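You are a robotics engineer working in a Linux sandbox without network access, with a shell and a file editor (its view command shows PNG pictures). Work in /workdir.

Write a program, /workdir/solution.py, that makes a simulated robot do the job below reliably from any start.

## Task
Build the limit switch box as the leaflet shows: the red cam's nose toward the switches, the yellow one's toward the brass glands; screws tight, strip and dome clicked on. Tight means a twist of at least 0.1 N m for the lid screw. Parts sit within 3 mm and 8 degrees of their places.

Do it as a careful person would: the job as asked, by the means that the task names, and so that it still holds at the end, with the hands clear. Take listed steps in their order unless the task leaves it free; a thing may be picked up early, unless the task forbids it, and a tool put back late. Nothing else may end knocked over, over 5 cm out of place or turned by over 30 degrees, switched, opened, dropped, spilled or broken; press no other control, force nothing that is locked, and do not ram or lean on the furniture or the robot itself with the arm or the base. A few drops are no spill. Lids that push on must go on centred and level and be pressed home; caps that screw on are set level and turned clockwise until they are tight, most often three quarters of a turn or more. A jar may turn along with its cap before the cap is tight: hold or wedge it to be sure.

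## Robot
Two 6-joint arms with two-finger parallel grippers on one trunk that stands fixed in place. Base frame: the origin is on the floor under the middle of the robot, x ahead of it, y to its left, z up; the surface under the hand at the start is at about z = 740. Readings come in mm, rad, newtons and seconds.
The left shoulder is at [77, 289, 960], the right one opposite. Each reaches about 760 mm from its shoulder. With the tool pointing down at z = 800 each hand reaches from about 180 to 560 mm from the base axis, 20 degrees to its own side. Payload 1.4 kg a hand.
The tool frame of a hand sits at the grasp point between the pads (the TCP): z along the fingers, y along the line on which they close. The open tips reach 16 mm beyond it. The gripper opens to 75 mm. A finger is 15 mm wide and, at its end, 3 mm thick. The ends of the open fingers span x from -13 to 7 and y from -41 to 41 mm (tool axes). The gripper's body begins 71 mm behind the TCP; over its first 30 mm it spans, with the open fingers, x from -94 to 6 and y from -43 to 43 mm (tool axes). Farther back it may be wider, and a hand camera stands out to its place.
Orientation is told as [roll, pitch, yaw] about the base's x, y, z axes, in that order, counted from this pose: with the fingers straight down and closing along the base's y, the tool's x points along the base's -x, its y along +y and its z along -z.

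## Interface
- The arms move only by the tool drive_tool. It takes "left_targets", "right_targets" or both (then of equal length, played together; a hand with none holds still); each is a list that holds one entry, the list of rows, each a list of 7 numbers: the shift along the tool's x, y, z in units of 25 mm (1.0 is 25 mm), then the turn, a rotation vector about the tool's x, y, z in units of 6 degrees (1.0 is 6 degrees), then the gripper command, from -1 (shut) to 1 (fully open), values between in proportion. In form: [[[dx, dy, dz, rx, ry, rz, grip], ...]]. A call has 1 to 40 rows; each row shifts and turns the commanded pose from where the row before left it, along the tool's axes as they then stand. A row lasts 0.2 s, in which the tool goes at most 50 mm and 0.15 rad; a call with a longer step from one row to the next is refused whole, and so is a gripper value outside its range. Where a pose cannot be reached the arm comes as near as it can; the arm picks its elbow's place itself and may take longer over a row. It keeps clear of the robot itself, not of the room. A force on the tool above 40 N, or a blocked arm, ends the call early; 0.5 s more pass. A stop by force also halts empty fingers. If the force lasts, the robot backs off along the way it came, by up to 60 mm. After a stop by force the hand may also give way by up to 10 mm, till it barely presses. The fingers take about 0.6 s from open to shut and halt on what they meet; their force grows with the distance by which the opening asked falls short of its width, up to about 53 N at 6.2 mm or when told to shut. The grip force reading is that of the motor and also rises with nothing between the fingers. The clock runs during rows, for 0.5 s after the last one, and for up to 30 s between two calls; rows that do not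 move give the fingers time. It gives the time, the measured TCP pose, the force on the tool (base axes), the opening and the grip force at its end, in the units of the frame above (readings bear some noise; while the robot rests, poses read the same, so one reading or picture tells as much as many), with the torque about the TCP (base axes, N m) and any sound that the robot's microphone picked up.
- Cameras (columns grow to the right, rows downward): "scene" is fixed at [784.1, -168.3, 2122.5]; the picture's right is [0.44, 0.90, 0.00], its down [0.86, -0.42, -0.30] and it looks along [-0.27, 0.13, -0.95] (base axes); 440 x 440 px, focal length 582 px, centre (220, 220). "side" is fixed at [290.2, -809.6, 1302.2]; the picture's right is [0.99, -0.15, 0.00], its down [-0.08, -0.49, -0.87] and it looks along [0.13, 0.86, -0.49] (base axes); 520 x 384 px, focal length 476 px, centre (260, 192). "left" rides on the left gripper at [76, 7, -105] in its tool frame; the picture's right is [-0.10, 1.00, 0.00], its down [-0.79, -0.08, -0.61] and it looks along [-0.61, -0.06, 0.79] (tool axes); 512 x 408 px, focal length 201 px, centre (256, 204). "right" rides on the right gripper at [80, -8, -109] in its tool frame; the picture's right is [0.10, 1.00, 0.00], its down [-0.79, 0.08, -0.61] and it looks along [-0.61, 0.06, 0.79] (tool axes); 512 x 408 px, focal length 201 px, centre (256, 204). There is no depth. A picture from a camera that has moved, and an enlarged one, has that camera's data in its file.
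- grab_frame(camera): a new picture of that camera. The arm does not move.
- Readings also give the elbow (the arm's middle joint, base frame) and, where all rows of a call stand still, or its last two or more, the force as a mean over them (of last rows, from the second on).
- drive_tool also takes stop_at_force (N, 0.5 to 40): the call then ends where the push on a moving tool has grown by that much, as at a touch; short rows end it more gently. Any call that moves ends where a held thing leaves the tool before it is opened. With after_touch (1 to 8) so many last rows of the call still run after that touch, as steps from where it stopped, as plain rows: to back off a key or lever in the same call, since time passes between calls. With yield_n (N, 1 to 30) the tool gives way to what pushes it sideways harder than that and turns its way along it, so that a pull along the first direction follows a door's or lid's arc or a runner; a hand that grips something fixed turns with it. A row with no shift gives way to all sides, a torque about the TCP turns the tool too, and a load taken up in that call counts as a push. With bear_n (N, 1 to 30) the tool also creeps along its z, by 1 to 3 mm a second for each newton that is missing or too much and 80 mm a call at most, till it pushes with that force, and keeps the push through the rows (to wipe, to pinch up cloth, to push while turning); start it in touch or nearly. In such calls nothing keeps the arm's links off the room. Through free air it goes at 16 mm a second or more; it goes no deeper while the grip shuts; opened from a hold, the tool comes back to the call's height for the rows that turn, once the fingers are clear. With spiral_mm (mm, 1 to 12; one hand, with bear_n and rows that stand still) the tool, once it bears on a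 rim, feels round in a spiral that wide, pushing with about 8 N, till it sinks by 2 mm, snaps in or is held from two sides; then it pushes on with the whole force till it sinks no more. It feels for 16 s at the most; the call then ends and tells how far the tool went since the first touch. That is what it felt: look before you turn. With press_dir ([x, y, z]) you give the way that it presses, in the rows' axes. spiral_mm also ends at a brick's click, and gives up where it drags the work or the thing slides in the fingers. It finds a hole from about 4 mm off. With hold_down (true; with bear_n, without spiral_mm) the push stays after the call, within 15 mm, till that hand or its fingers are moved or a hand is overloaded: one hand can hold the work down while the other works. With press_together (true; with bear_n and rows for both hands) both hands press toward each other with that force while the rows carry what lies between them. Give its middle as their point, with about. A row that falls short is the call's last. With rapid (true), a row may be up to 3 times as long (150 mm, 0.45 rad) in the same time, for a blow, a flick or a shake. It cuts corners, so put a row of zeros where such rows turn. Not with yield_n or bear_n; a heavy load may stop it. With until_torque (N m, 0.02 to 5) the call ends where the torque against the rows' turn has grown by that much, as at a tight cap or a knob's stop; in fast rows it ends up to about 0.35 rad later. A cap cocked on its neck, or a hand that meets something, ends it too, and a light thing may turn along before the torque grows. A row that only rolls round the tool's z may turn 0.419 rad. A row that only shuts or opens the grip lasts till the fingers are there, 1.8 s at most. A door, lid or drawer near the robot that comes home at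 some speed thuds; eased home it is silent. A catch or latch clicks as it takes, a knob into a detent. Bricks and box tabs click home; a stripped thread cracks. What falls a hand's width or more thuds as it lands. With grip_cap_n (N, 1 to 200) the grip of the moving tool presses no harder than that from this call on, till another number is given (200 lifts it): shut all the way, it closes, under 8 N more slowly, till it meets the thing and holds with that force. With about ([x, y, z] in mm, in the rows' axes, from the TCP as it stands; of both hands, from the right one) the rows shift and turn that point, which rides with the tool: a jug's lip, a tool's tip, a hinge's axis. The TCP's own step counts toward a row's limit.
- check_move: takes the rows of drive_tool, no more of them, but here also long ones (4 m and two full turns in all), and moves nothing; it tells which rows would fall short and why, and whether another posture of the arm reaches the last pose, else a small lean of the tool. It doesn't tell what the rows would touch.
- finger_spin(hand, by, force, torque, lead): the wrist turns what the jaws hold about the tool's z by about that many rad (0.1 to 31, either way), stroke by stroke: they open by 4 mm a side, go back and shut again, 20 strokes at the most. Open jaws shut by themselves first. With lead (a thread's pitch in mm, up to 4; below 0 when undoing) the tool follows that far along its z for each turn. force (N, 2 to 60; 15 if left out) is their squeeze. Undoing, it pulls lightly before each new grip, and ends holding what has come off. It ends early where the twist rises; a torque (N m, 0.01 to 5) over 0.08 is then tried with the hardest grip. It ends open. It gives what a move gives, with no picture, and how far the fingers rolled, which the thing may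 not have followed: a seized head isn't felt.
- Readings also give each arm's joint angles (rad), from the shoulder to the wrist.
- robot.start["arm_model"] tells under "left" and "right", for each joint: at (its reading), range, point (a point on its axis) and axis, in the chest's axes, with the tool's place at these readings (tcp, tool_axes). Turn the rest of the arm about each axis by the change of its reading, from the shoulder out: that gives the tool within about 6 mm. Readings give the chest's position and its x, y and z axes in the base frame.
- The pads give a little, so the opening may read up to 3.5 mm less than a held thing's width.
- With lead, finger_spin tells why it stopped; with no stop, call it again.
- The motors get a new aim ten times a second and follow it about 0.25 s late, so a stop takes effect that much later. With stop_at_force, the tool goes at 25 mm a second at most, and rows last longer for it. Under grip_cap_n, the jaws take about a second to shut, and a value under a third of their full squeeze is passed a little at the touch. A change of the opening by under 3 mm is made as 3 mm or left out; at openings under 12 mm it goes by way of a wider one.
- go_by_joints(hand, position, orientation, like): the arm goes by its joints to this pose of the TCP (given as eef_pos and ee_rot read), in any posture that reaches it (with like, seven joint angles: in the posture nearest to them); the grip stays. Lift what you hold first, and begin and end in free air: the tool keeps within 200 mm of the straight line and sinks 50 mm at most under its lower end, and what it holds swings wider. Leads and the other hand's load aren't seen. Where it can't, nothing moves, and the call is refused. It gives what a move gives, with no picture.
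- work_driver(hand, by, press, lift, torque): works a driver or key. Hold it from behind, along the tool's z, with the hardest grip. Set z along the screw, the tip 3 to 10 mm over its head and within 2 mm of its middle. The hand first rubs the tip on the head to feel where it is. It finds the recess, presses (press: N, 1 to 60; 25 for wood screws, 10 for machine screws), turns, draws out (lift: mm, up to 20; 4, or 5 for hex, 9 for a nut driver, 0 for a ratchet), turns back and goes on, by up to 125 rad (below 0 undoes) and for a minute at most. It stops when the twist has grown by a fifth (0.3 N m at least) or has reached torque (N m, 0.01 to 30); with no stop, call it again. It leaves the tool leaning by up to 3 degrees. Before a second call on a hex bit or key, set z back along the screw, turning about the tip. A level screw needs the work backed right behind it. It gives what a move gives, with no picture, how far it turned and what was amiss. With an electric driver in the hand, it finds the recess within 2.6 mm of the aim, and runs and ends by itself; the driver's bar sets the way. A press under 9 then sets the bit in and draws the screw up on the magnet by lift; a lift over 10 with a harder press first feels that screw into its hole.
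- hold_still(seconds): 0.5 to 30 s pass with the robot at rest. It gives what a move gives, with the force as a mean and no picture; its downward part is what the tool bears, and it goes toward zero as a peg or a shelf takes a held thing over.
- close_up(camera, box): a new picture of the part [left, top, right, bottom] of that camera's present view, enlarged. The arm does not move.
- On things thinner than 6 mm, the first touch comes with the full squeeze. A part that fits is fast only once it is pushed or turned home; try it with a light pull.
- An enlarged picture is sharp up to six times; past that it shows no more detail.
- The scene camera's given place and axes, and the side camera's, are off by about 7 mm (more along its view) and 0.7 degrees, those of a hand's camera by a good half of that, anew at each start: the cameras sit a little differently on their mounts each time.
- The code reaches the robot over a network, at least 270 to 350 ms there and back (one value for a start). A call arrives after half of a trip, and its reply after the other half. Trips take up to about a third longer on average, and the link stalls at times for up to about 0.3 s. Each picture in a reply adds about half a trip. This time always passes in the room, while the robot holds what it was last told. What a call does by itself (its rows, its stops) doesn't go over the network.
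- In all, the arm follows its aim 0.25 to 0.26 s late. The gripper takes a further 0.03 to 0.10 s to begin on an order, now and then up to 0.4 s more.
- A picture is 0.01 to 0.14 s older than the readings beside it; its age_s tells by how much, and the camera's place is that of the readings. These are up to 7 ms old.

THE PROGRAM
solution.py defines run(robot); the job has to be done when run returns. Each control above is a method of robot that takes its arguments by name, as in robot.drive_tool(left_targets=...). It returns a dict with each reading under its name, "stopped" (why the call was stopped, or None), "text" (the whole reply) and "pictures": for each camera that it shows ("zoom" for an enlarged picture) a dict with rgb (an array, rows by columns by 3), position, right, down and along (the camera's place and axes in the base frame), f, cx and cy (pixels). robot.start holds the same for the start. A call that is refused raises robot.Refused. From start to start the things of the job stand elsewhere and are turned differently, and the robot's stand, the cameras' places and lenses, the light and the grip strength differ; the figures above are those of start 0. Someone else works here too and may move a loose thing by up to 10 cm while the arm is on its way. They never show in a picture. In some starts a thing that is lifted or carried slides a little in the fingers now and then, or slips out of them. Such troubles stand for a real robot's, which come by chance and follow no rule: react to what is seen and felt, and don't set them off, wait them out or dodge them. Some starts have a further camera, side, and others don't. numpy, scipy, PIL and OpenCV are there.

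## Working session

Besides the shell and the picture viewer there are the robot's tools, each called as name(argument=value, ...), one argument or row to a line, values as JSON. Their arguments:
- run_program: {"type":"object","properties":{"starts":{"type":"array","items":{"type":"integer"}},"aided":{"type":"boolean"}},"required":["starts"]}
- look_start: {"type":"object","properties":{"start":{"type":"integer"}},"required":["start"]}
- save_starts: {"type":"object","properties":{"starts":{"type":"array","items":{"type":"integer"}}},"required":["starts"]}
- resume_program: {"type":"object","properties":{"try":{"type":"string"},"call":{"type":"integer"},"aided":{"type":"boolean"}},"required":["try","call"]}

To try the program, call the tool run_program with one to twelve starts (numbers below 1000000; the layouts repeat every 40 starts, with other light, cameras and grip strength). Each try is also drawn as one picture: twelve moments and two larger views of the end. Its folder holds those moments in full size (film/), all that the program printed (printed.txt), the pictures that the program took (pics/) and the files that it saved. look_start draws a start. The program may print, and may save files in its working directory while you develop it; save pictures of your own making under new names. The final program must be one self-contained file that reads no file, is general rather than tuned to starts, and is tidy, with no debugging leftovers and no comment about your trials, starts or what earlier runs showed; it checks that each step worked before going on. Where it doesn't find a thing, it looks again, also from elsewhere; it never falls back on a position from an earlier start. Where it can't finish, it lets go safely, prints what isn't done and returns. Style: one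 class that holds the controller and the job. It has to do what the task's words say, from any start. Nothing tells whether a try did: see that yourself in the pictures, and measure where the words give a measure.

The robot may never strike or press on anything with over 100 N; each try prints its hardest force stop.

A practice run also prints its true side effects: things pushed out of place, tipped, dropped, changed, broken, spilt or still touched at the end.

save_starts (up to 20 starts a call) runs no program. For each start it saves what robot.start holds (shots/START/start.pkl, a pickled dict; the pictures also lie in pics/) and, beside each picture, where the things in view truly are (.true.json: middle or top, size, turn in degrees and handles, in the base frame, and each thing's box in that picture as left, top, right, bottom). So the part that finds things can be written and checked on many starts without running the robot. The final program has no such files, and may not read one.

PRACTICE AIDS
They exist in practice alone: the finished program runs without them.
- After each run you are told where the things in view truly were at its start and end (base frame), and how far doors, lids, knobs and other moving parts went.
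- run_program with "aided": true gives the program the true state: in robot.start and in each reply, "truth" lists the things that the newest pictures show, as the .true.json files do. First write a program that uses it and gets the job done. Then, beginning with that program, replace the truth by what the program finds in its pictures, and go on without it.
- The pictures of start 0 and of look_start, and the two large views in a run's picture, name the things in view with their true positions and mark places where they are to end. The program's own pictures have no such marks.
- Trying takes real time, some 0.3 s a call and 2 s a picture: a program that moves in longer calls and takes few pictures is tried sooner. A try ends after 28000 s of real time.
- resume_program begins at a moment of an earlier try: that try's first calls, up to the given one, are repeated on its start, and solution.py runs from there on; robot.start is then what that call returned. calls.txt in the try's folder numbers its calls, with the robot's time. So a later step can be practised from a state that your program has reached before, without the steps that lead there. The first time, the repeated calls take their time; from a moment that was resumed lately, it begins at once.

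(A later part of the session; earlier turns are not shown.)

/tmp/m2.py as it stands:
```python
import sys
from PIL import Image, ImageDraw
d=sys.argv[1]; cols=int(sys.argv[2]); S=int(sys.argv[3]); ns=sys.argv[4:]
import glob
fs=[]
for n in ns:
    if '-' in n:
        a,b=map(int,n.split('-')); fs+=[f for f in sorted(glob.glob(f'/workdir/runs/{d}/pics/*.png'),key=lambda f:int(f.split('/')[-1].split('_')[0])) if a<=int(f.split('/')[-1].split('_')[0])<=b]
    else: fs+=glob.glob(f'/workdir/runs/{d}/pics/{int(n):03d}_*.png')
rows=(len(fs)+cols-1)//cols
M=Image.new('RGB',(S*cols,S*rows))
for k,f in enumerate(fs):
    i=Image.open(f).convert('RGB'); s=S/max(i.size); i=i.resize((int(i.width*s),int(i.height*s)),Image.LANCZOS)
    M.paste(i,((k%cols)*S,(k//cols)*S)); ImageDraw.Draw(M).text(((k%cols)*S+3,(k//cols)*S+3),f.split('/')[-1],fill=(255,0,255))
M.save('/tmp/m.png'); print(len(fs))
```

View /tmp/m.png

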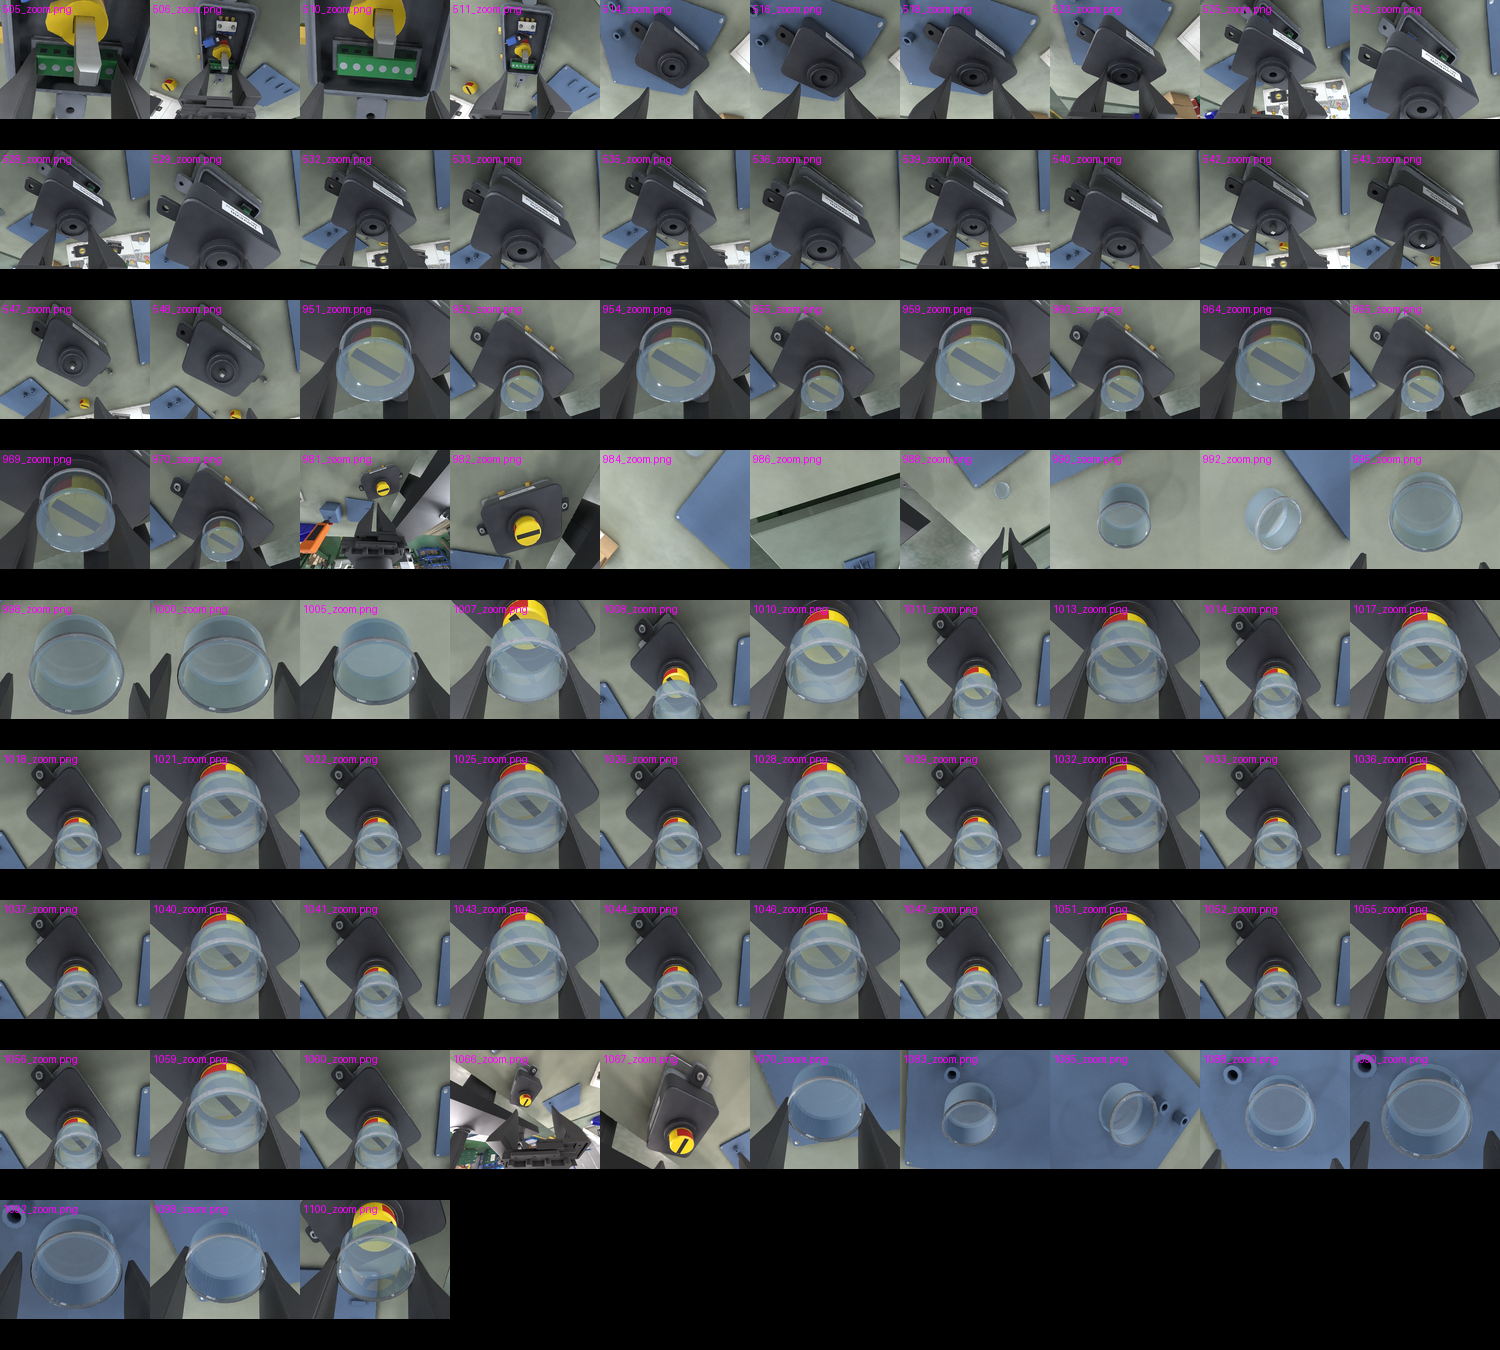

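```bash
cd /workdir; python3 /tmp/m2.py 049_start137 4 375 489 492 496 503 491 495 502 505 937 940 943 947 951 954 959 969; sed -n '470,500p' runs/049_start137/calls.txt | tr '\n' ';'; for n in 492 496 503 506; do cat runs/049_start137/pics/${n}_zoom.json; echo; done
```

```text
16
470 949.7 s close_up;471 953.5 s drive_tool;472 953.9 s close_up;473 954.6 s close_up;474 958.4 s drive_tool;475 958.8 s close_up;476 959.4 s close_up;477 963.8 s drive_tool;478 964.2 s close_up;479 964.9 s close_up;480 968.5 s drive_tool;481 968.8 s close_up;482 969.5 s close_up;483 972.0 s drive_tool;484 977.1 s drive_tool;485 977.4 s close_up;486 978.1 s close_up;487 982.4 s drive_tool;488 982.8 s close_up;489 983.5 s close_up;490 985.3 s drive_tool;491 987.1 s drive_tool;492 989.4 s drive_tool;493 989.8 s close_up;494 990.4 s close_up;495 1001.3 s drive_tool;496 1007.0 s drive_tool;497 1008.4 s drive_tool;498 1008.8 s close_up;499 1012.9 s drive_tool;500 1013.2 s close_up;{"position": [284.2, -87.0, 925.9], "right": [-0.5277, 0.8494, -0.0097], "down": [0.7017, 0.4424, 0.5585], "along": [0.4786, 0.2878, -0.8295], "f": 247.3, "cx": 246.2, "cy": 251.1, "age_s": 0.049}
{"position": [284.8, -88.7, 919.3], "right": [-0.5342, 0.8454, 0.0003], "down": [0.6959, 0.4396, 0.568], "along": [0.48, 0.3036, -0.8231], "f": 236.9, "cx": 240.7, "cy": 240.6, "age_s": 0.035}
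{"position": [285.5, -87.0, 918.9], "right": [-0.5333, 0.8459, -0.0084], "down": [0.6999, 0.4469, 0.5572], "along": [0.475, 0.2913, -0.8304], "f": 236.0, "cx": 243.1, "cy": 239.6, "age_s": 0.021}
{"position": [285.0, -87.4, 919.4], "right": [-0.5324, 0.8465, -0.0075], "down": [0.7019, 0.4463, 0.5552], "along": [0.4732, 0.2904, -0.8317], "f": 238.2, "cx": 241.8, "cy": 241.8, "age_s": 0.016}
```

View /tmp/m.png

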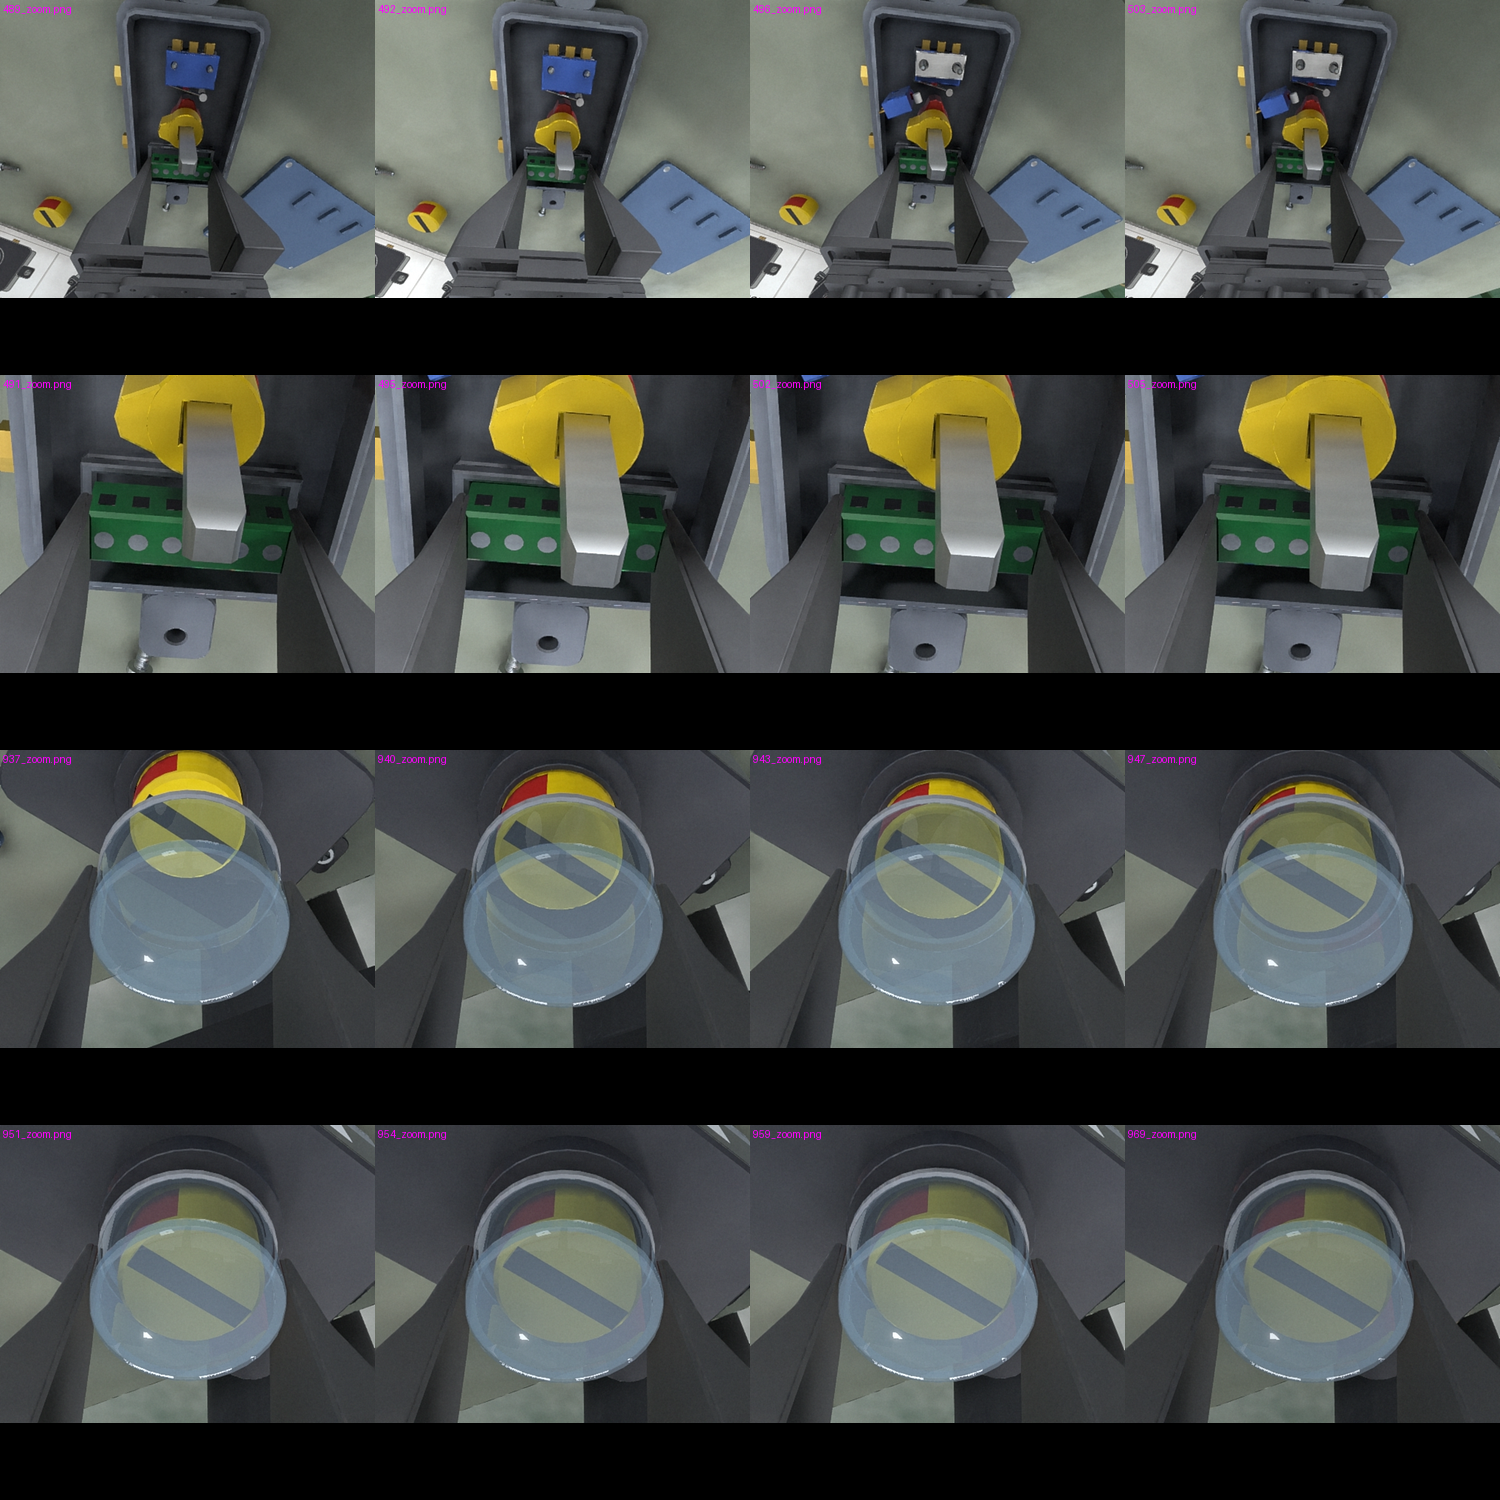

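```bash
cd /workdir; for n in 937 940 943 947 951 954 959 964 969; do cut -c1-140 runs/049_start137/pics/${n}_zoom.json; echo; done | grep .; sed -n '895,935p' runs/049_start137/calls.txt | tr '\n' ';' | sed 's/drive_tool/d/g;s/close_up/c/g'; echo; sed -n '/^def kind/,$p' src/d_models.py; cat src/e_tfind.py
```

```text
{"position": [391.6, -95.3, 1031.1], "right": [-0.445, -0.8948, 0.0369], "down": [-0.6985, 0.3726, 0.6109], "along": [-0.5603, 0.2461, -0.79
{"position": [392.3, -95.4, 1008.3], "right": [-0.4421, -0.8961, 0.0385], "down": [-0.6908, 0.3676, 0.6226], "along": [-0.5721, 0.2487, -0.7
{"position": [391.9, -95.4, 1003.4], "right": [-0.4435, -0.8959, 0.0223], "down": [-0.696, 0.36, 0.6212], "along": [-0.5646, 0.26, -0.7834],
{"position": [389.7, -95.4, 993.1], "right": [-0.4507, -0.892, 0.0365], "down": [-0.6845, 0.3715, 0.6273], "along": [-0.573, 0.2577, -0.7779
{"position": [389.1, -93.8, 979.6], "right": [-0.4494, -0.8931, 0.0218], "down": [-0.6984, 0.3664, 0.6148], "along": [-0.5571, 0.261, -0.788
{"position": [389.3, -93.7, 979.4], "right": [-0.4507, -0.8924, 0.0242], "down": [-0.6972, 0.3688, 0.6147], "along": [-0.5575, 0.2601, -0.78
{"position": [390.2, -92.9, 979.1], "right": [-0.4482, -0.8934, 0.0319], "down": [-0.6926, 0.3696, 0.6194], "along": [-0.5652, 0.2555, -0.78
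{"position": [390.4, -93.7, 979.0], "right": [-0.451, -0.8919, 0.0298], "down": [-0.6905, 0.37, 0.6216], "along": [-0.5655, 0.2598, -0.7828]
{"position": [390.2, -94.2, 978.6], "right": [-0.4535, -0.8908, 0.0255], "down": [-0.6901, 0.3692, 0.6225], "along": [-0.5639, 0.2648, -0.78
895 1823.9 s d;896 1829.0 s d;897 1831.3 s d;898 1831.6 s c;899 1832.3 s c;900 1834.5 s d;901 1839.5 s d;902 1841.8 s d;903 1842.2 s c;904 1842.9 s c;905 1845.0 s d;906 1846.5 s d;907 1848.7 s d;908 1850.4 s d;909 1856.8 s d;910 1858.4 s d;911 1859.8 s d;912 1862.1 s d;913 1863.8 s d;914 1867.8 s d;915 1868.1 s c;916 1868.7 s c;917 1872.5 s d;918 1872.9 s c;919 1877.4 s d;920 1877.7 s c;921 1881.7 s d;922 1882.0 s c;923 1884.5 s d;924 1884.9 s c;925 1888.3 s d;926 1888.7 s c;927 1894.4 s d;928 1896.0 s d;929 1896.5 s c;930 1900.5 s d;931 1900.9 s c;932 1904.8 s d;933 1905.1 s c;934 1908.7 s d;935 1910.6 s d;
def kind(colour, bodies, spacing, blocks, rests=(UPRIGHT,), twins=spins(1), grips=(), squeeze=30, weight=0.0,
         likes=(), least=0.7):
    """What is known of a kind of thing.

    rests are the ways it may lie, the usual one first; twins are the poses in which it is the same as
    it is; squeeze is the force to hold it with. likes are the turns after which it looks much the same;
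    least is the quality that a fit must have to be believed.
    """
    return dict(colour=colour, bodies=bodies, spacing=spacing, blocks=np.array(blocks, float), rests=rests,
                twins=np.array(twins), grips=list(grips), squeeze=squeeze, weight=weight,
                likes=[UPRIGHT, *likes], least=least)


def flips(height, twins):
    return twins + [twin @ pose(rot_x(180), height * UP) for twin in twins]


ALL_ROUND = range(0, 180, 15)
PLATES = ('rib plate', 'tube plate')
STOOD, IN_STAND = 'driver in its stand', pose(at=6 * UP)
RIBS, TUBES = (-40, 15, 70), (35, 75)
KINDS = {
    'base': kind('grey', base_bodies(), 1.5, [
        block(70, 44, 0, 36, corner=5), block(4, 4, 36, 113), block(10.4, 28.3, 36, 43.3, 35),
        *[part for s in BOTH for part in (block(3.5, 40, 36, 52.6, s * 58.5), block(58, 3.5, 36, 52.6, 0, s * 40.5),
                                          block(13, 11, 36, 47, s * 74.5, corner=5), post(1.5, 36, 70, -35, s * 9.5),
                                          block(7, 4, 31, 46, s * 24, -46))]],
        grips=grip((0, 0, 98), 8, [0, 90]), squeeze=200, weight=11.7, least=0.6),
    'leaflet': kind('white', [prism(rect(153, 209, 153), -3, 0, colour='white', at=pose(rot_y(-59), 1.5 * UP))], 5,
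                    [block(104 - 0.3 * z, 214, 0, z + 20, 96 + 0.3 * z) for z in range(0, 260, 20)]),
    'driver': kind('orange', driver_bodies(), 0.8, [block(21, 21, 112, 220, corner=6), block(31, 14.5, 86, 112, corner=14),
                                                    post(3.3, 0, 86)], twins=spins(2), squeeze=200, weight=3.3, least=0.65),
    'bit': kind('grey', [turned((1, -0.4), (3, 6), n=16)], 0.25, [post(3, 0, 6)]),
    'stand': kind('plate', stand_bodies(), 1.5, [block(35, 53, 0, 70)], twins=spins(2), least=0.6),
    STOOD: kind('orange', [placed(body, IN_STAND) for body in driver_bodies()] + stand_bodies(), 2.5,
                [block(37, 55, 0, 72), block(31, 26, 0, 232, corner=12)], twins=spins(2), least=0.6),
    'rib plate': kind('plate', plate_bodies(82.5, 107) + [prism(rect(13, 5, -50, y), 8, 14, weight=3.0) for y in RIBS], 2.5,
                      [block(82.5, 107, 0, 8, corner=5), *[block(13, 5, 8, 14, -50, y) for y in RIBS]]),
    'tube plate': kind('plate', plate_bodies(110, 106) + [body for y in TUBES for body in (
        turned((6.5, 8), (6.5, 25), x=-70, y=y, n=16, weight=4.0), mark(ring(3.3, -70, y, 12), 25, weight=6.0))], 2.5,
                       [block(110, 106, 0, 8, corner=5), *[post(7, 8, 26, -70, y) for y in TUBES]]),
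    'lid': kind('black', lid_bodies(), 1.5,
                [block(62.2, 44.2, 0, 43, corner=12.6), block(87.6, 11, 0, 5.2, corner=5),
                 post(27.5, 43, 53), post(21.8, 53, 57)],
                twins=spins(2), grips=grip((0, 0, 48.5), 55, ALL_ROUND), squeeze=200, weight=3.2),
    'drum': kind('yellow', drum_bodies(), 0.8, [post(19, 0, 24)], [UPRIGHT, rot_x(180), rot_x(90), rot_y(90)], spins(2),
                 grip((0, 0, 13), 38, ALL_ROUND)),
    'dome': kind('glass', dome_bodies(), 0.8, [post(24.5, 0, 30)], [UPRIGHT, rot_x(90)], spins(24),
                 grip((0, 0, 15), 49), squeeze=20, likes=[rot_z(k) @ rot_x(18) for k in (0, 120, 240)], least=0.65),
    **{f'{colour} cam': kind(colour, cam_bodies(colour), 0.6, [post(11.5, 0, 16), block(9, 6, 0, 16, 8.2, corner=4)],
                             [UPRIGHT, rot_x(90) @ rot_z(-24)], grips=cam_grips(), likes=[rot_x(180)])
       for colour in ('red', 'yellow')},
    'strip': kind('green', strip_bodies(), 0.6, [block(7, 24, 0, 16)], [UPRIGHT, rot_y(90), rot_x(180)], spins(2),
                  [way for y in (0, 16, -16) for way in grip((0, y, 12), 14, [0], cost=abs(y) / 4)]
                  + grip((0, 0, 12), 48) + grip((0, 0, 8), 48) + grip((0, 0, 8), 16, [0], 90, 1),
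                  likes=[rot_y(turn) for turn in (90, 180, 270)]),
    'switch': kind('blue', switch_bodies(), 0.5, [block(8, 14, 0, 10, 2), block(14, 11.5, 2.5, 7.5, 3.3)],
                   [UPRIGHT, rot_x(180), rot_x(90), rot_x(-90)],
                   grips=grip((1, 0, 5), 28) + grip((1, 0, 7.5), 28, cost=0.5) + grip((5, 0, 5.5), 28, cost=0.5)
                   + grip((-2, 0, 5.5), 28, cost=0.5) + grip((2, 0, 5), 10, [0], 90, 1)),
    'spacer': kind('white', spacer_bodies(), 0.5, [block(6, 14, 0, 6)], [UPRIGHT, rot_y(90), rot_x(90)], flips(6, spins(2)),
                   [way for z in (3.7, 2.3) for way in grip((0, 0, z), 28) + grip((0, 0, z), 12, [0], cost=1)]),
    'screw': kind('grey', screw_bodies(), 0.35, [post(2.9, 0, 15), post(5.5, 15, 19)], [rot_y(78), rot_x(180)], spins(24),
                  grip((0, 0, 16.5), 11) + grip((0, 0, 8), 5.8, cost=1) + grip((0, 0, 9.5), 19, [0], 90, 2),
                  squeeze=200, least=0.65),
}


@functools.cache
def model_of(name):
    model = shape(KINDS[name]['bodies'], KINDS[name]['spacing'])
    middle = (model['point'].min(0) + model['point'].max(0)) / 2
    radius, spacing = np.linalg.norm(model['point'] - middle, axis=1).max(), KINDS[name]['spacing']
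    return dict(model, middle=middle, radius=radius, spacing=spacing, fine=max(0.2, 0.25 * spacing))


@functools.cache
def fingers_at(opening):
    return shape(finger_bodies(opening), 0.7)


@functools.lru_cache(2)
def box_model(parts):
    """The base with these parts on it, each told by its kind and the 16 numbers of its seat."""
    bodies = [placed(body, np.reshape(seat, (4, 4))) for name, *seat in parts for body in KINDS[name]['bodies']]
    return shape(KINDS['base']['bodies'] + bodies, 1.2)


# ---------------------------------------------------------------- finding things on the table

SMALL = 50.0     # things of a lesser radius may lie any way up
BOX_FITS = 0.35  # the share of its edges that a fit of the box must find


def sampled(image, pixels):
    return cv2.remap(image, pixels.astype(np.float32), None, cv2.INTER_LINEAR)


def table_tint(view):
    """How far this camera's picture of the table is off the table's usual colour."""
    red, green, blue = view['image'].reshape(-1, 3).T
    off = np.c_[red - green, blue - green] - np.mean(COLOURS['table'][:2], 1)
    tint = np.zeros(2)
    for spread_ in (0.1, 0.06, 0.04):
        weight = np.exp(-0.5 * (((off - tint) / [spread_, 1.5 * spread_]) ** 2).sum(1)) * (green > np.median(green) - 0.3)
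        tint = weight @ off / (weight.sum() + 1e-3 * len(weight))
    return tint


def resting(name, R, place):
    """The pose of a thing that lies on the table turned by R, with its middle over this place."""
    model = model_of(name)
    return pose(R, [*(place - R @ model['middle'])[:2], TABLE - (model['point'] @ R[2]).min()])


def standing(X):
    """The pose X, set level on the table."""
    return pose(rot_z(heading(X)), [*X[:2, 3], TABLE])


def unspun(name, X, like):
    """A round thing's pose X, spun about its own axis till it is turned most like the rotation like."""
    return pose(swing(like[:3, 2], X[:3, 2]) @ like[:3, :3], X[:3, 3]) if len(KINDS[name]['twins']) > 4 else X


def leads(name, view, centre, reach):
    """Places within reach of the centre where the view shows a patch of this kind's colour and size."""
    model, colour = model_of(name), KINDS[name]['colour']
    spots = apply(resting(name, KINDS[name]['rests'][0], centre), model['spot'][model['colour'] == colour])
    extent = np.sqrt(np.var(spots, 0).sum())
    pitch = extent / 5
    steps = np.arange(-reach - 3 * extent, reach + 3 * extent, pitch)
    grid = np.stack(np.broadcast_arrays(*np.meshgrid(centre[0] + steps, centre[1] + steps), spots[:, 2].mean() + 6), -1)
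    blur = 0.4 * pitch * view['f'] / np.linalg.norm(centre - view['camera'][:3, 3])

    def level(like):
        return sampled(cv2.GaussianBlur(like, (0, 0), blur), project(view, grid))

    like = level(likeness(view, colour))
    heat = cv2.GaussianBlur(like, (0, 0), 2.5) - 0.8 * cv2.GaussianBlur(like, (0, 0), 7)
    if model['radius'] < SMALL:
        band = np.abs(np.hypot(*np.mgrid[-12:13, -12:13]) - 10) < 2
        ground = level(np.maximum(likeness(view, 'table'), likeness(view, 'plate')))
        heat *= cv2.filter2D(ground, -1, band / band.sum()) ** 3
    peak = (heat == cv2.dilate(heat, np.ones((9, 9)))) & (heat > 0.04) & (np.abs(grid - centre)[..., :2].max(-1) < reach)
    return list(zip(heat[peak], grid[peak]))


def judge(name, X, views):
    """How well a pose fits the views.

    First its quality, about 1 for a good fit: the share of its edges and colours that are found.
    Then its evidence, for choosing between poses of one thing: how much of the pictures it explains.
    """
    model, marks = model_of(name), []
    for view in views:
        match = match_edges(model, X, view, 3 * model['fine'], 250)
        if match:
            points = apply(X, model['point'][match['index']])
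            found = edge_errors(match, points, 1.5 * model['fine'])[3]
            along = model['tangent'][match['index']] @ X[:3, :3].T
            length = match['weight'] * np.linalg.norm(cross(along, unit(points - view['camera'][:3, 3])), axis=1)
            length *= model['spacing'] * match['stride'] / (10 * model['radius'])
            shown = in_sight(view, apply(X, model['point'][::len(model['point']) // 60])).mean()
            colours = 0.3 * colour_match(model, X, view)
            marks.append((found @ length / length.sum() + colours, (found - 0.4) @ length + colours * shown, shown))
    if not marks:
        return 0.0, -1.0
    quality, evidence, shown = np.array(marks).T
    return quality @ shown / (shown.sum() + 1e-6) * min(1.0, 0.4 + shown.max()), evidence.sum() / len(views)


def recognise(name, view, place, reach):
    """The best fit in one view of a thing that lies about this place: its evidence and pose."""
    model, best = model_of(name), (-1.0, None)
    small = model['radius'] < SMALL
    for number, rest in enumerate(KINDS[name]['rests']):
        round_ = len(KINDS[name]['twins']) > 4 and abs(rest[2, 2]) > 0.99
        guesses = [resting(name, rot_z(turn) @ rest, place) for turn in range(0, 1 if round_ else 360, 15 if small else 10)]
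        level = apply(guesses[0], model['middle'])[2]
        for X in search(model, guesses, view, reach, 3 if small else 6):
            R = rot_z(heading(X @ pose(rest.T))) @ rest
            X = resting(name, R, on_level(view, project(view, apply(X, model['middle'])), level))
            prior = X, firmness([30, 30, 6], [12, 12, 30] if small else [2, 2, 20])
            X = fit_pose(model, X, [view], 0.2 * model['radius'], 2 * model['fine'], prior, 150)[0]
            best = max(best, (judge(name, X, [view])[1] - 0.04 * (number > 0), X), key=lambda fit: fit[0])
    return best


def sweep(name, views, taken):
    """Finds a large flat thing that stands about square to the robot: its colour ends at its outline."""
    rim, pitch = shape(KINDS[name]['bodies'][:1], 20)['point'], 8
    inward = 14 * unit(rim.mean(0) - rim)
    grid = np.stack(np.meshgrid(np.arange(100.0, 1050, pitch), np.arange(-750.0, 750, pitch), TABLE), -1)[:, :, 0]
    likes = [cv2.GaussianBlur(likeness(dict(view), KINDS[name]['colour']), (0, 0), 2) - 0.5 for view in views]
    free = ~taken(grid.reshape(-1, 3) + 4 * UP).reshape(grid.shape[:2])

    @functools.cache
    def mosaic(height):
        seen = np.array([sampled(like, project(view, grid + height * UP)) for like, view in zip(likes, views)])
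        return seen.sum(0) / np.maximum((seen != 0).sum(0), 1)

    def total(points):
        return sum(np.roll(mosaic(10 * round(z / 10)), (-round(y / pitch), -round(x / pitch)), (0, 1)) for x, y, z in points)

    turns = [rot_z(turn) for turn in range(-24, 25, 4)]
    scores = np.array([(total((rim + inward) @ R.T) - total((rim - inward) @ R.T)) * free for R in turns]) / len(rim)
    turn, row, column = np.unravel_index(scores.argmax(), scores.shape)
    X = pose(turns[turn], grid[row, column])
    return scores.max(), fit_pose(model_of(name), X, views, 12, 2, (X, firmness([10, 10, 1], [0.3, 0.3, 3])), 150)[0]


def table_edge(views, places):
    """The line before all the places at which the dark floor gives way to the table, as a pose whose x leads onto it."""
    pitch = 8
    grid = np.stack(np.meshgrid(np.arange(0.0, 560, pitch), np.arange(-600.0, 600, pitch), TABLE), -1)[:, :, 0]
    rises = np.zeros(grid.shape[:2], np.float32)
    for view in views:
        light = sampled(cv2.GaussianBlur(view['image'][..., 0], (0, 0), 2), project(view, grid))
        light[~in_sight(view, grid.reshape(-1, 3)).reshape(light.shape)] = np.nan
        rises[:, 2:-2] = np.fmax(rises[:, 2:-2], np.minimum(light[:, 4:] - light[:, :-4], 0.4))
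    edges = [pose(rot_z(turn), (x, 0, TABLE)) for x in range(0, 480, pitch) for turn in range(-24, 25)]
    line = np.outer(np.arange(-560.0, 560, pitch), [0, 1, 0])

    def rise(edge):
        fallen = apply(inverse(edge), places)[:, 0] < 0
        return sampled(rises, (apply(edge, line) - grid[0, 0])[None, :, :2] / pitch).mean() - fallen.sum()

    return max(edges, key=rise)


def track(model, X, firm, view, reach):
    """Finds a thing anew in a view, within reach mm of where it was. Returns its pose, score and firmness."""
    guesses = [X] + search(model, [X], view, reach, 1)
    X, score, H = best_fit(model, guesses, [view], min(reach, 0.2 * model['radius']), model['fine'], (X, firm), 4)
    return X, score, firm + H / 4


def swung_screw(G, view):
    """A screw's pose G in the fingers, swung about its head till it fits the view."""
    model, tool = model_of('screw'), view['tool']

    def fit(X):
        prior = X, firmness([1, 0.5, 1], [2, 4, 2], tool[:3, :3], HEAD * X[:3, 2])
        X = fit_pose(model, X, [view], 2, model['fine'], prior)[0]
        lean = leaning(inverse(tool) @ X)
        return sum(judge('screw', X, [view])) - min(0.01 * abs(lean - leaning(G)), 0.1), lean

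    return leant(G, max(fit(tool @ leant(G, leaning(G) + turn)) for turn in range(-119, 120, 7))[1])


def swung_driver(X, views):
    """Fits of the driver that are swung about its grip from X. Its body looks much the same in all of them."""
    guesses = [X @ pose(rot_y(turn), 150 * UP) @ pose(at=-150 * UP) for turn in np.linspace(-3, 3, 9)]
    return [fit_pose(model_of('driver'), guess, views, 1, prior=(guess, firmness(2, 1.5)))[0] for guess in guesses]


def identify(name, X, views):
    """Which way a thing lies, about where X puts it. Returns the quality, pose and firmness of the best fit."""
    model, fits = model_of(name), []
    place, about_middle = apply(X, model['middle']), pose(at=model['middle'])
    guesses = [X] + [recognise(name, view, place, 0.5 * model['radius'] + 8)[1] for view in views]
    guesses = [Y @ about_middle @ pose(turn) @ inverse(about_middle)
               for Y in guesses if Y is not None for turn in KINDS[name]['likes']]
    for number, Y in enumerate(guesses):
        if all(size(gap(Y @ twin, earlier), 40) > 8 for earlier in guesses[:number] for twin in KINDS[name]['twins']):
            firm, marks = firmness(6, 15), []
            for view in (*views, views[0]):
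                Y, _, firm = track(model, Y, loosened(firm, 1.5, 0.7), view, 9)
                marks.append(judge(name, Y, [view]))
            quality, evidence = np.array(marks[1:]).T
            fits.append((evidence.mean() - 0.03 * (Y[2, 2] < 0.7), quality.min(), Y, firm))
    return max(fits, key=lambda fit: fit[0])[1:]
```

```bash
cd /workdir; cat src/e_space.py | sed -n '1,203p' | sed -n '/^def holds/,/^def shortest_way/p'; grep -n "HOVER\s*=\|REGRIP\s*=\|MARGIN\s*=\|BOX_FITS\s*=" src/*.py; cat dev/rake.py dev/tail.py dev/full.py
```

```text
def holds(name, askew=False):
    """The ways to hold a kind of part: the tool's poses in the part's frame, the part's width there, and a cost.

    Askew holds are not square to its faces. They will do to fetch it out of a tight spot.
    """
    if askew:
        dice, count = np.random.default_rng(0), 40000 // len(KINDS[name]['twins'])
        index, skews = dice.integers(len(holds(name)[0]), size=count), dice.uniform(-0.45, 0.45, (3, count))
        skews *= dice.uniform(0.3, 1, count)
        tools, widths, costs = (column[index] for column in holds(name))
        turns = axis_turns(0, skews[0]) @ axis_turns(1, skews[1]) @ axis_turns(2, skews[2])
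        tools, widths = tools @ pose(turns, 12 * UP) @ pose(at=-12 * UP), np.round(widths)
        costs = costs + 30 * (skews[0] ** 2 + skews[2] ** 2)
        for _ in range(4):
            widths += 3 * ~straddles(name, tools, widths)
    else:
        ways = []
        for centre, line, width, cost in KINDS[name]['grips']:
            across = unit(cross(line, UP if abs(line[2]) < 0.9 else np.array([1.0, 0, 0])))
            for side, turn, (aside, depth) in itertools.product(BOTH, range(0, 360, 15), PAD_POINTS):
                along = rot(line * np.radians(turn)) @ across
                R = np.c_[cross(side * line, along), side * line, along]
                ways.append((pose(R, centre - R @ [aside, 0, 16 - depth]), width,
                             cost + 0.07 * (6 - depth) ** 2 + 0.02 * aside ** 2))
        tools, widths, costs = (np.array(column) for column in zip(*ways))
    fits = straddles(name, tools, widths)
    return tools[fits], widths[fits], costs[fits]


def driver_hold(tilt):
    """The tool's pose on the driver's sides, tilted from its axis so that the camera is on the side of the tip."""
    R = rot_y(tilt) @ rot_x(180)
    return pose(R, np.interp(tilt, [30, 40, 50, 55], [150, 144, 132, 129]) * UP - 8 * R[:, 2])


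def leaning(G):
    """By how many degrees a screw at G in the tool's frame points away from the camera's side."""
    return np.degrees(np.arctan2(G[..., 0, 2], -G[..., 2, 2]))


def leant(G, lean):
    """A screw's pose G, swung about its head to this lean."""
    head = pose(at=apply(G, HEAD * UP))
    return head @ pose(axis_turns(1, np.radians(leaning(G) - lean))) @ inverse(head) @ G


def upward(tools):
    """Straight up from each tool, but slanting away from the robot's shelf where that is near."""
    return unit(UP + np.clip((230 - tools[..., :1, 3]) / 70, 0, 0.8) * [1, 0, 0])


def way_out(tools):
    """The way that is nearest to upward for each tool, with the fingers moving in their own plane."""
    up, line = upward(tools), tools[..., :3, 1]
    return unit(up - (up * line).sum(-1, keepdims=True) * line)


def drawn_back(tool, by, name):
    """The tool drawn back from a thing: upward, but endwise from the driver, which stands higher than the fingers."""
    return shifted(tool, by * (-1.4 * tool[:3, 2] if name == 'driver' else way_out(tool)))


def link_balls(arm, q):
    """Tool poses for the true joint angles q, and balls round wrist, forearm and upper arm."""
    X, chain = forward(arm, q)
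    shoulder, elbow, pitch, wrist = np.moveaxis(chain, -2, 0)
    motor = (axis_turns(2, q[..., 0]) @ axis_turns(1, q[..., 1:4].sum(-1) - np.pi))[..., :, 0]
    forearm = (axis_turns(2, q[..., 0]) @ axis_turns(1, q[..., 1:3].sum(-1)))[..., :, 2] * arm['fore'] * np.cos(arm['bend'])
    centres = [wrist + 70 * motor, wrist + 35 * motor] + [pitch - t * forearm for t in (0, 0.25, 0.5, 0.75, 1)]
    centres += [shoulder + t * (elbow - shoulder) for t in (1, 0.75, 0.5)]
    radii = np.broadcast_to(np.array([45, 45, 50, 44, 55, 62, 62, 66, 45, 45])[:, None], q.shape[:-1] + (10, 1))
    return X, np.concatenate([np.stack(centres, -2), radii], -1)


def shortest_way(nodes, length, is_free):
src/e_space.py:8:MARGIN = 20.0   # the clearance kept on longer moves
src/e_space.py:9:HOVER = 72.0    # how far above a part on the table such a move ends
src/e_space.py:10:REGRIP = 4.0    # the cost of putting a part down to take it anew
src/e_tfind.py:6:BOX_FITS = 0.35  # the share of its edges that a fit of the box must find


def run(robot):
    a = Assembler(Spy(robot))
    try:
        for f in (a.locate_base, a.locate_tall_things): a.persist(f)
        cells = a.scan([(x, y, 748) for y in (0, -180, -360) for x in (435, 660)], 370, 135)
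        a.find_flat('tube plate', cells)
        a.things['rib plate'] = dict(kind='rib plate', X=a.things['tube plate']['X'] @ pose(at=(-53, 511, 0)))
        for n in ('lid', 'dome', 'drum', *SCREWS): a.find(n, cells)
        for n in SCREWS:
            if n not in a.things: a.seek(n, np.array([720, -170, 0]))
        a.edge = pose(at=(280, 0, 740))
        save_state(a, 'found')
        name = max(SCREWS, key=lambda n: a.things[n]['X'][1, 3])

        def fetch():
            plan = a.take(name, pose(at=(600, 200, 740)))
            a.put_down(plan['put'])
            a.inspect(name)
        a.persist(fetch)
        print('fetched')
    except Exception:
        a.note(traceback.format_exc()); print('CRASHED')


# ================================================================ DEV
import pickle, time, os, traceback
np.set_printoptions(precision=2, suppress=True, linewidth=200)
NAMES = {'switch box base': 'base', 'micro switch': 'switch', 'switch spacer': 'spacer', 'terminal strip': 'strip', 'switch box lid': 'lid',
         'lid screw': 'screw', 'beacon drum': 'drum', 'clear dome': 'dome', 'electric cross screwdriver': 'driver', 'red cam': 'red cam',
         'yellow cam': 'yellow cam', 'leaflet': 'leaflet'}
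LOG = open('log.txt', 'a')


class Spy:
    def __init__(s, robot):
        s.r, s.start, s.n, s.Refused, s.truth, s.t = robot, robot.start, 0, robot.Refused, {}, 0
        s.keep(robot.start)

    def keep(s, reply):
        if reply.get('truth'):
            s.truth = reply['truth']

    def __getattr__(s, name):
        def call(**k):
            r = getattr(s.r, name)(**k)
            s.n += 1
            s.keep(r)
            s.t = r.get('time', s.t)
            if name != 'close_up':
                opts = {a: b for a, b in k.items() if not a.endswith('_targets')}
                odd = [l for l in r['text'].split('\n') if not l.startswith(('time', 'left_', 'right_', 'chest', 'truth')) and 'joints allow' not in l and 'stops so far' not in l]
                if r.get('stopped') or opts or any(odd):
                    print(f'   [{s.n}]', name, opts, r.get('stopped'), ' | '.join(odd)[:300], file=LOG, flush=True)
            return r
        return call


def note(self, *a):
    if a[0] == 'DONE': save_state(self, a[1].replace('fit the ', '').replace(' ', '_')); return
    print(f'[{self.robot.n} {self.robot.t:.0f}s cpu{time.process_time():.0f}]', *[round(float(x), 2) if isinstance(x, (float, np.floating)) else x for x in a], file=LOG, flush=True)


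Assembler.note = note
_look = Assembler.look


def look(self, hand, point, radius):
    view = _look(self, hand, point, radius)
    view['n'] = self.robot.n
    os.makedirs('views', exist_ok=True)
    keep = {k: v for k, v in view.items() if k not in ('image', 'blurred', 'rgb')}
    keep.update(jpg=cv2.imencode('.png', view['rgb'], [cv2.IMWRITE_PNG_COMPRESSION, 1])[1], things=self.things, load=self.load, point=point, radius=radius,
                tag=getattr(self, 'tag', ''), truth=self.robot.truth,
                state={k: v for k, v in self.__dict__.items() if k not in ('robot', 'now', 'lens', 'sightings')})
    pickle.dump(keep, open(f'views/{self.robot.n:04d}.pkl', 'wb'))
    return view


Assembler.look = look


def save_state(self, label):
    state = {k: v for k, v in self.__dict__.items() if k not in ('robot', 'now')}
    pickle.dump((state, self.robot.n), open(f'state_{label}.pkl', 'wb'))
    self.note('STATE', label)


def truth_things(robot):
    out = {}
    for t in robot.start['truth']:
        if t['name'] in NAMES:
            out.setdefault(NAMES[t['name']], []).append(t)
    return out


def restore(robot, path, view=None):
    a = Assembler.__new__(Assembler); a.__dict__.update(pickle.load(open(path, 'rb'))[0]); a.robot, a.now = robot, robot.start
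    if not hasattr(a, 'aim'): a.aim = {h: a.read(h) for h in HANDS}
    a.mishaps = []
    if not hasattr(a, 'tried'): a.tried = set()
    if not hasattr(a, 'pull'): a.pull = dict.fromkeys(HANDS, 0)
    if 'stand' not in a.things:
        X = a.things['driver']['X']; a.things['stand'] = dict(kind='stand', X=X, firm=firmness(5, 3)); a.things['driver'] = dict(kind='driver', X=X @ IN_STAND, firm=firmness(5, 3))
    a.things['base'].setdefault('firm', firmness(2, 1))
    if view: a.__dict__.update(pickle.load(open(view, 'rb'))['state'])
    if not hasattr(a, 'lead'): a.aim = {h: a.joints(h) for h in HANDS}; a.lead = dict.fromkeys(HANDS, np.zeros(6)); a.trim = dict(a.lead)
    return a

_persist, _drive = Assembler.persist, Assembler.drive


def persist(self, action, *args):
    try:
        return _persist(self, action, *args)
    except (RuntimeError, LookupError) as e:
        self.note('FAILED', args, e); print('DEV: step failed, going on', args)
        if action.__name__ not in ('fit', 'tighten'): raise
        _persist(self, self.recover)


def drive(self, *a, **k):
    if self.robot.t > 3600: raise SystemError('time cap')
    return _drive(self, *a, **k)


Assembler.persist, Assembler.drive = persist, drive
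_print = print
def print(*a, **k):
    if k or not a[0].startswith('Mishap'): _print(*a, **k)


def run(robot):
    a = Assembler(Spy(robot))
    try:
        a.build()
    except Exception:
        a.note(traceback.format_exc()); print('CRASHED')
```

```bash
cd /workdir; grep -H "slipped out" runs/03[5-9]_*/log.txt runs/04[0-5]_*/log.txt runs/04[679]_*/printed.txt | cut -c1-150; ls -d runs/03[5-9]_* runs/04[0-79]_* | wc -l; for d in runs/04[35]_*; do awk '/PLAN dome/{f=1} f&&/OFFSET/{l=$0} f&&/ press 9/{print l; exit}' $d/log.txt; done | sed 's/.*OFFSET//' | cut -c1-60; grep -n "def dome_bodies" -A8 src/d_models.py; grep -n "PAD_POINTS =" src/*.py
```

```text
runs/035_start41/log.txt:[175 409s cpu35] MISHAP the base slipped out of the fingers
runs/035_start44/log.txt:[799 1668s cpu93] MISHAP the second screw slipped out of the fingers
runs/035_start50/log.txt:[206 480s cpu35] MISHAP the lower switch slipped out of the fingers
runs/042_start83/log.txt:[492 1110s cpu109] MISHAP the lid slipped out of the fingers
runs/043_start94/log.txt:[177 401s cpu52] MISHAP the base slipped out of the fingers
runs/045_start106/log.txt:[208 501s cpu112] MISHAP the base slipped out of the fingers
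runs/045_start106/log.txt:[254 644s cpu167] MISHAP the base slipped out of the fingers
runs/049_start137/printed.txt:Mishap: the first screw slipped out of the fingers
runs/049_start137/printed.txt:Mishap: the dome slipped out of the fingers
runs/049_start169/printed.txt:Mishap: the lid slipped out of the fingers
115
 [-0.73  0.87  2.79  0.03 -0.09 -0.11] [-0.6, 0.2, 2.8]
 [ 1.32 -0.62  2.43  0.11 -0.4  -0.53] [-1.7, -1.5, 0.6]
 [-0.64 -1.14  2.75 -0.4   0.35  0.05] [-2.2, -1.5, -0.9]
 [-0.59 -1.02  2.86 -0.18  0.23 -0.03] [0.5, -0.1, 3.7]
 [ 0.64 -0.92  2.34 -0.4  -0.06  0.15] [0.4, -1.0, 1.2]
 [ 0.12 -0.41  1.78 -0.52 -0.19 -0.36] [0.6, 0.3, 3.7]
 [ 0.1   0.79  1.81  1.46 -0.31  0.2 ] [1.8, 0.9, 1.9]
 [ 1.07  0.82  2.43  0.39 -0.02  0.19] [0.7, 0.5, 1.4]
 [-0.91  0.78  3.09  0.73  0.72  0.23] [-1.5, -2.0, 2.3]
 [-0.61  0.56  1.83  0.4  -0.23 -0.07] [-0.6, 0.5, 2.5]
 [ 0.87  0.49  2.1   0.23 -0.25 -0.13] [0.7, -1.5, 1.8]
 [ 0.16  1.04  2.31  0.8  -0.39  0.12] [-1.7, -0.1, 0.8]
 [ 0.05 -0.83  2.14 -0.36 -0.7   0.25] [0.8, 0.1, 2.9]
 [ 0.95 -0.03  2.02 -0.42 -0.46  0.25] [-0.5, -1.4, 1.7]
 [ 0.35  1.32  0.88 -0.02 -0.1  -0.13] [-4.2, -3.6, 0.1]
 [0.91 1.18 3.28 0.98 0.02 0.12] [-1.3, 1.8, 1.0]
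 [ 1.07  0.74  2.46  0.42 -0.64  0.15] [0.6, 0.0, 0.6]
 [ 2.56 -1.86  3.66 -2.48 -1.64  0.11] [-4.0, -2.3, 0.7]
 [ 0.28  0.02  1.82 -1.66  2.11 -0.13] [-0.2, 0.2, 2.7]
 [ 0.42 -0.83  1.89 -0.28  0.47  0.05] [0.3, 0.3, 1.9]
 [-0.46  1.04  3.08  0.77  0.58 -0.22] [0.7, -1.1, 2.1]
 [-0.46  0.39  2.16  0.45 -0.25 -0.06] [0.2, 0.3, 1.9]
 [-0.17  0.24  1.82  0.41 -0.22 -0.12] [-1.0, 1.3, 3.2]
 [-0.15  0.44  1.36 -0.37  0.49 -0.36] [1.1, 1.6, 0.5]
79:def dome_bodies():
80-    return [turned((24.5, 0), (24.5, 2.5), n=48) | dict(clear=True),
81-            turned((24.45, 2.5), (24.4, 27.1), n=48, colour='glass') | dict(clear=True)]
82-
83-
84-def driver_bodies():
85-    """The tip is at z = 0, and the bar that sets its way lies along x."""
86-    end = [(5.2, 0.06), (3, 0.8), (0.8, 3), (0, 6)]
87-    levels = [(inset, 112 + z) for inset, z in end] + [(inset, 220 - z) for inset, z in end[::-1]]
src/e_space.py:13:PAD_POINTS = [(0, 6), (0, 4), (0, 2), (3, 4), (3.5, 2.5), (-3, 4)]     # across the pad, and from its end
```

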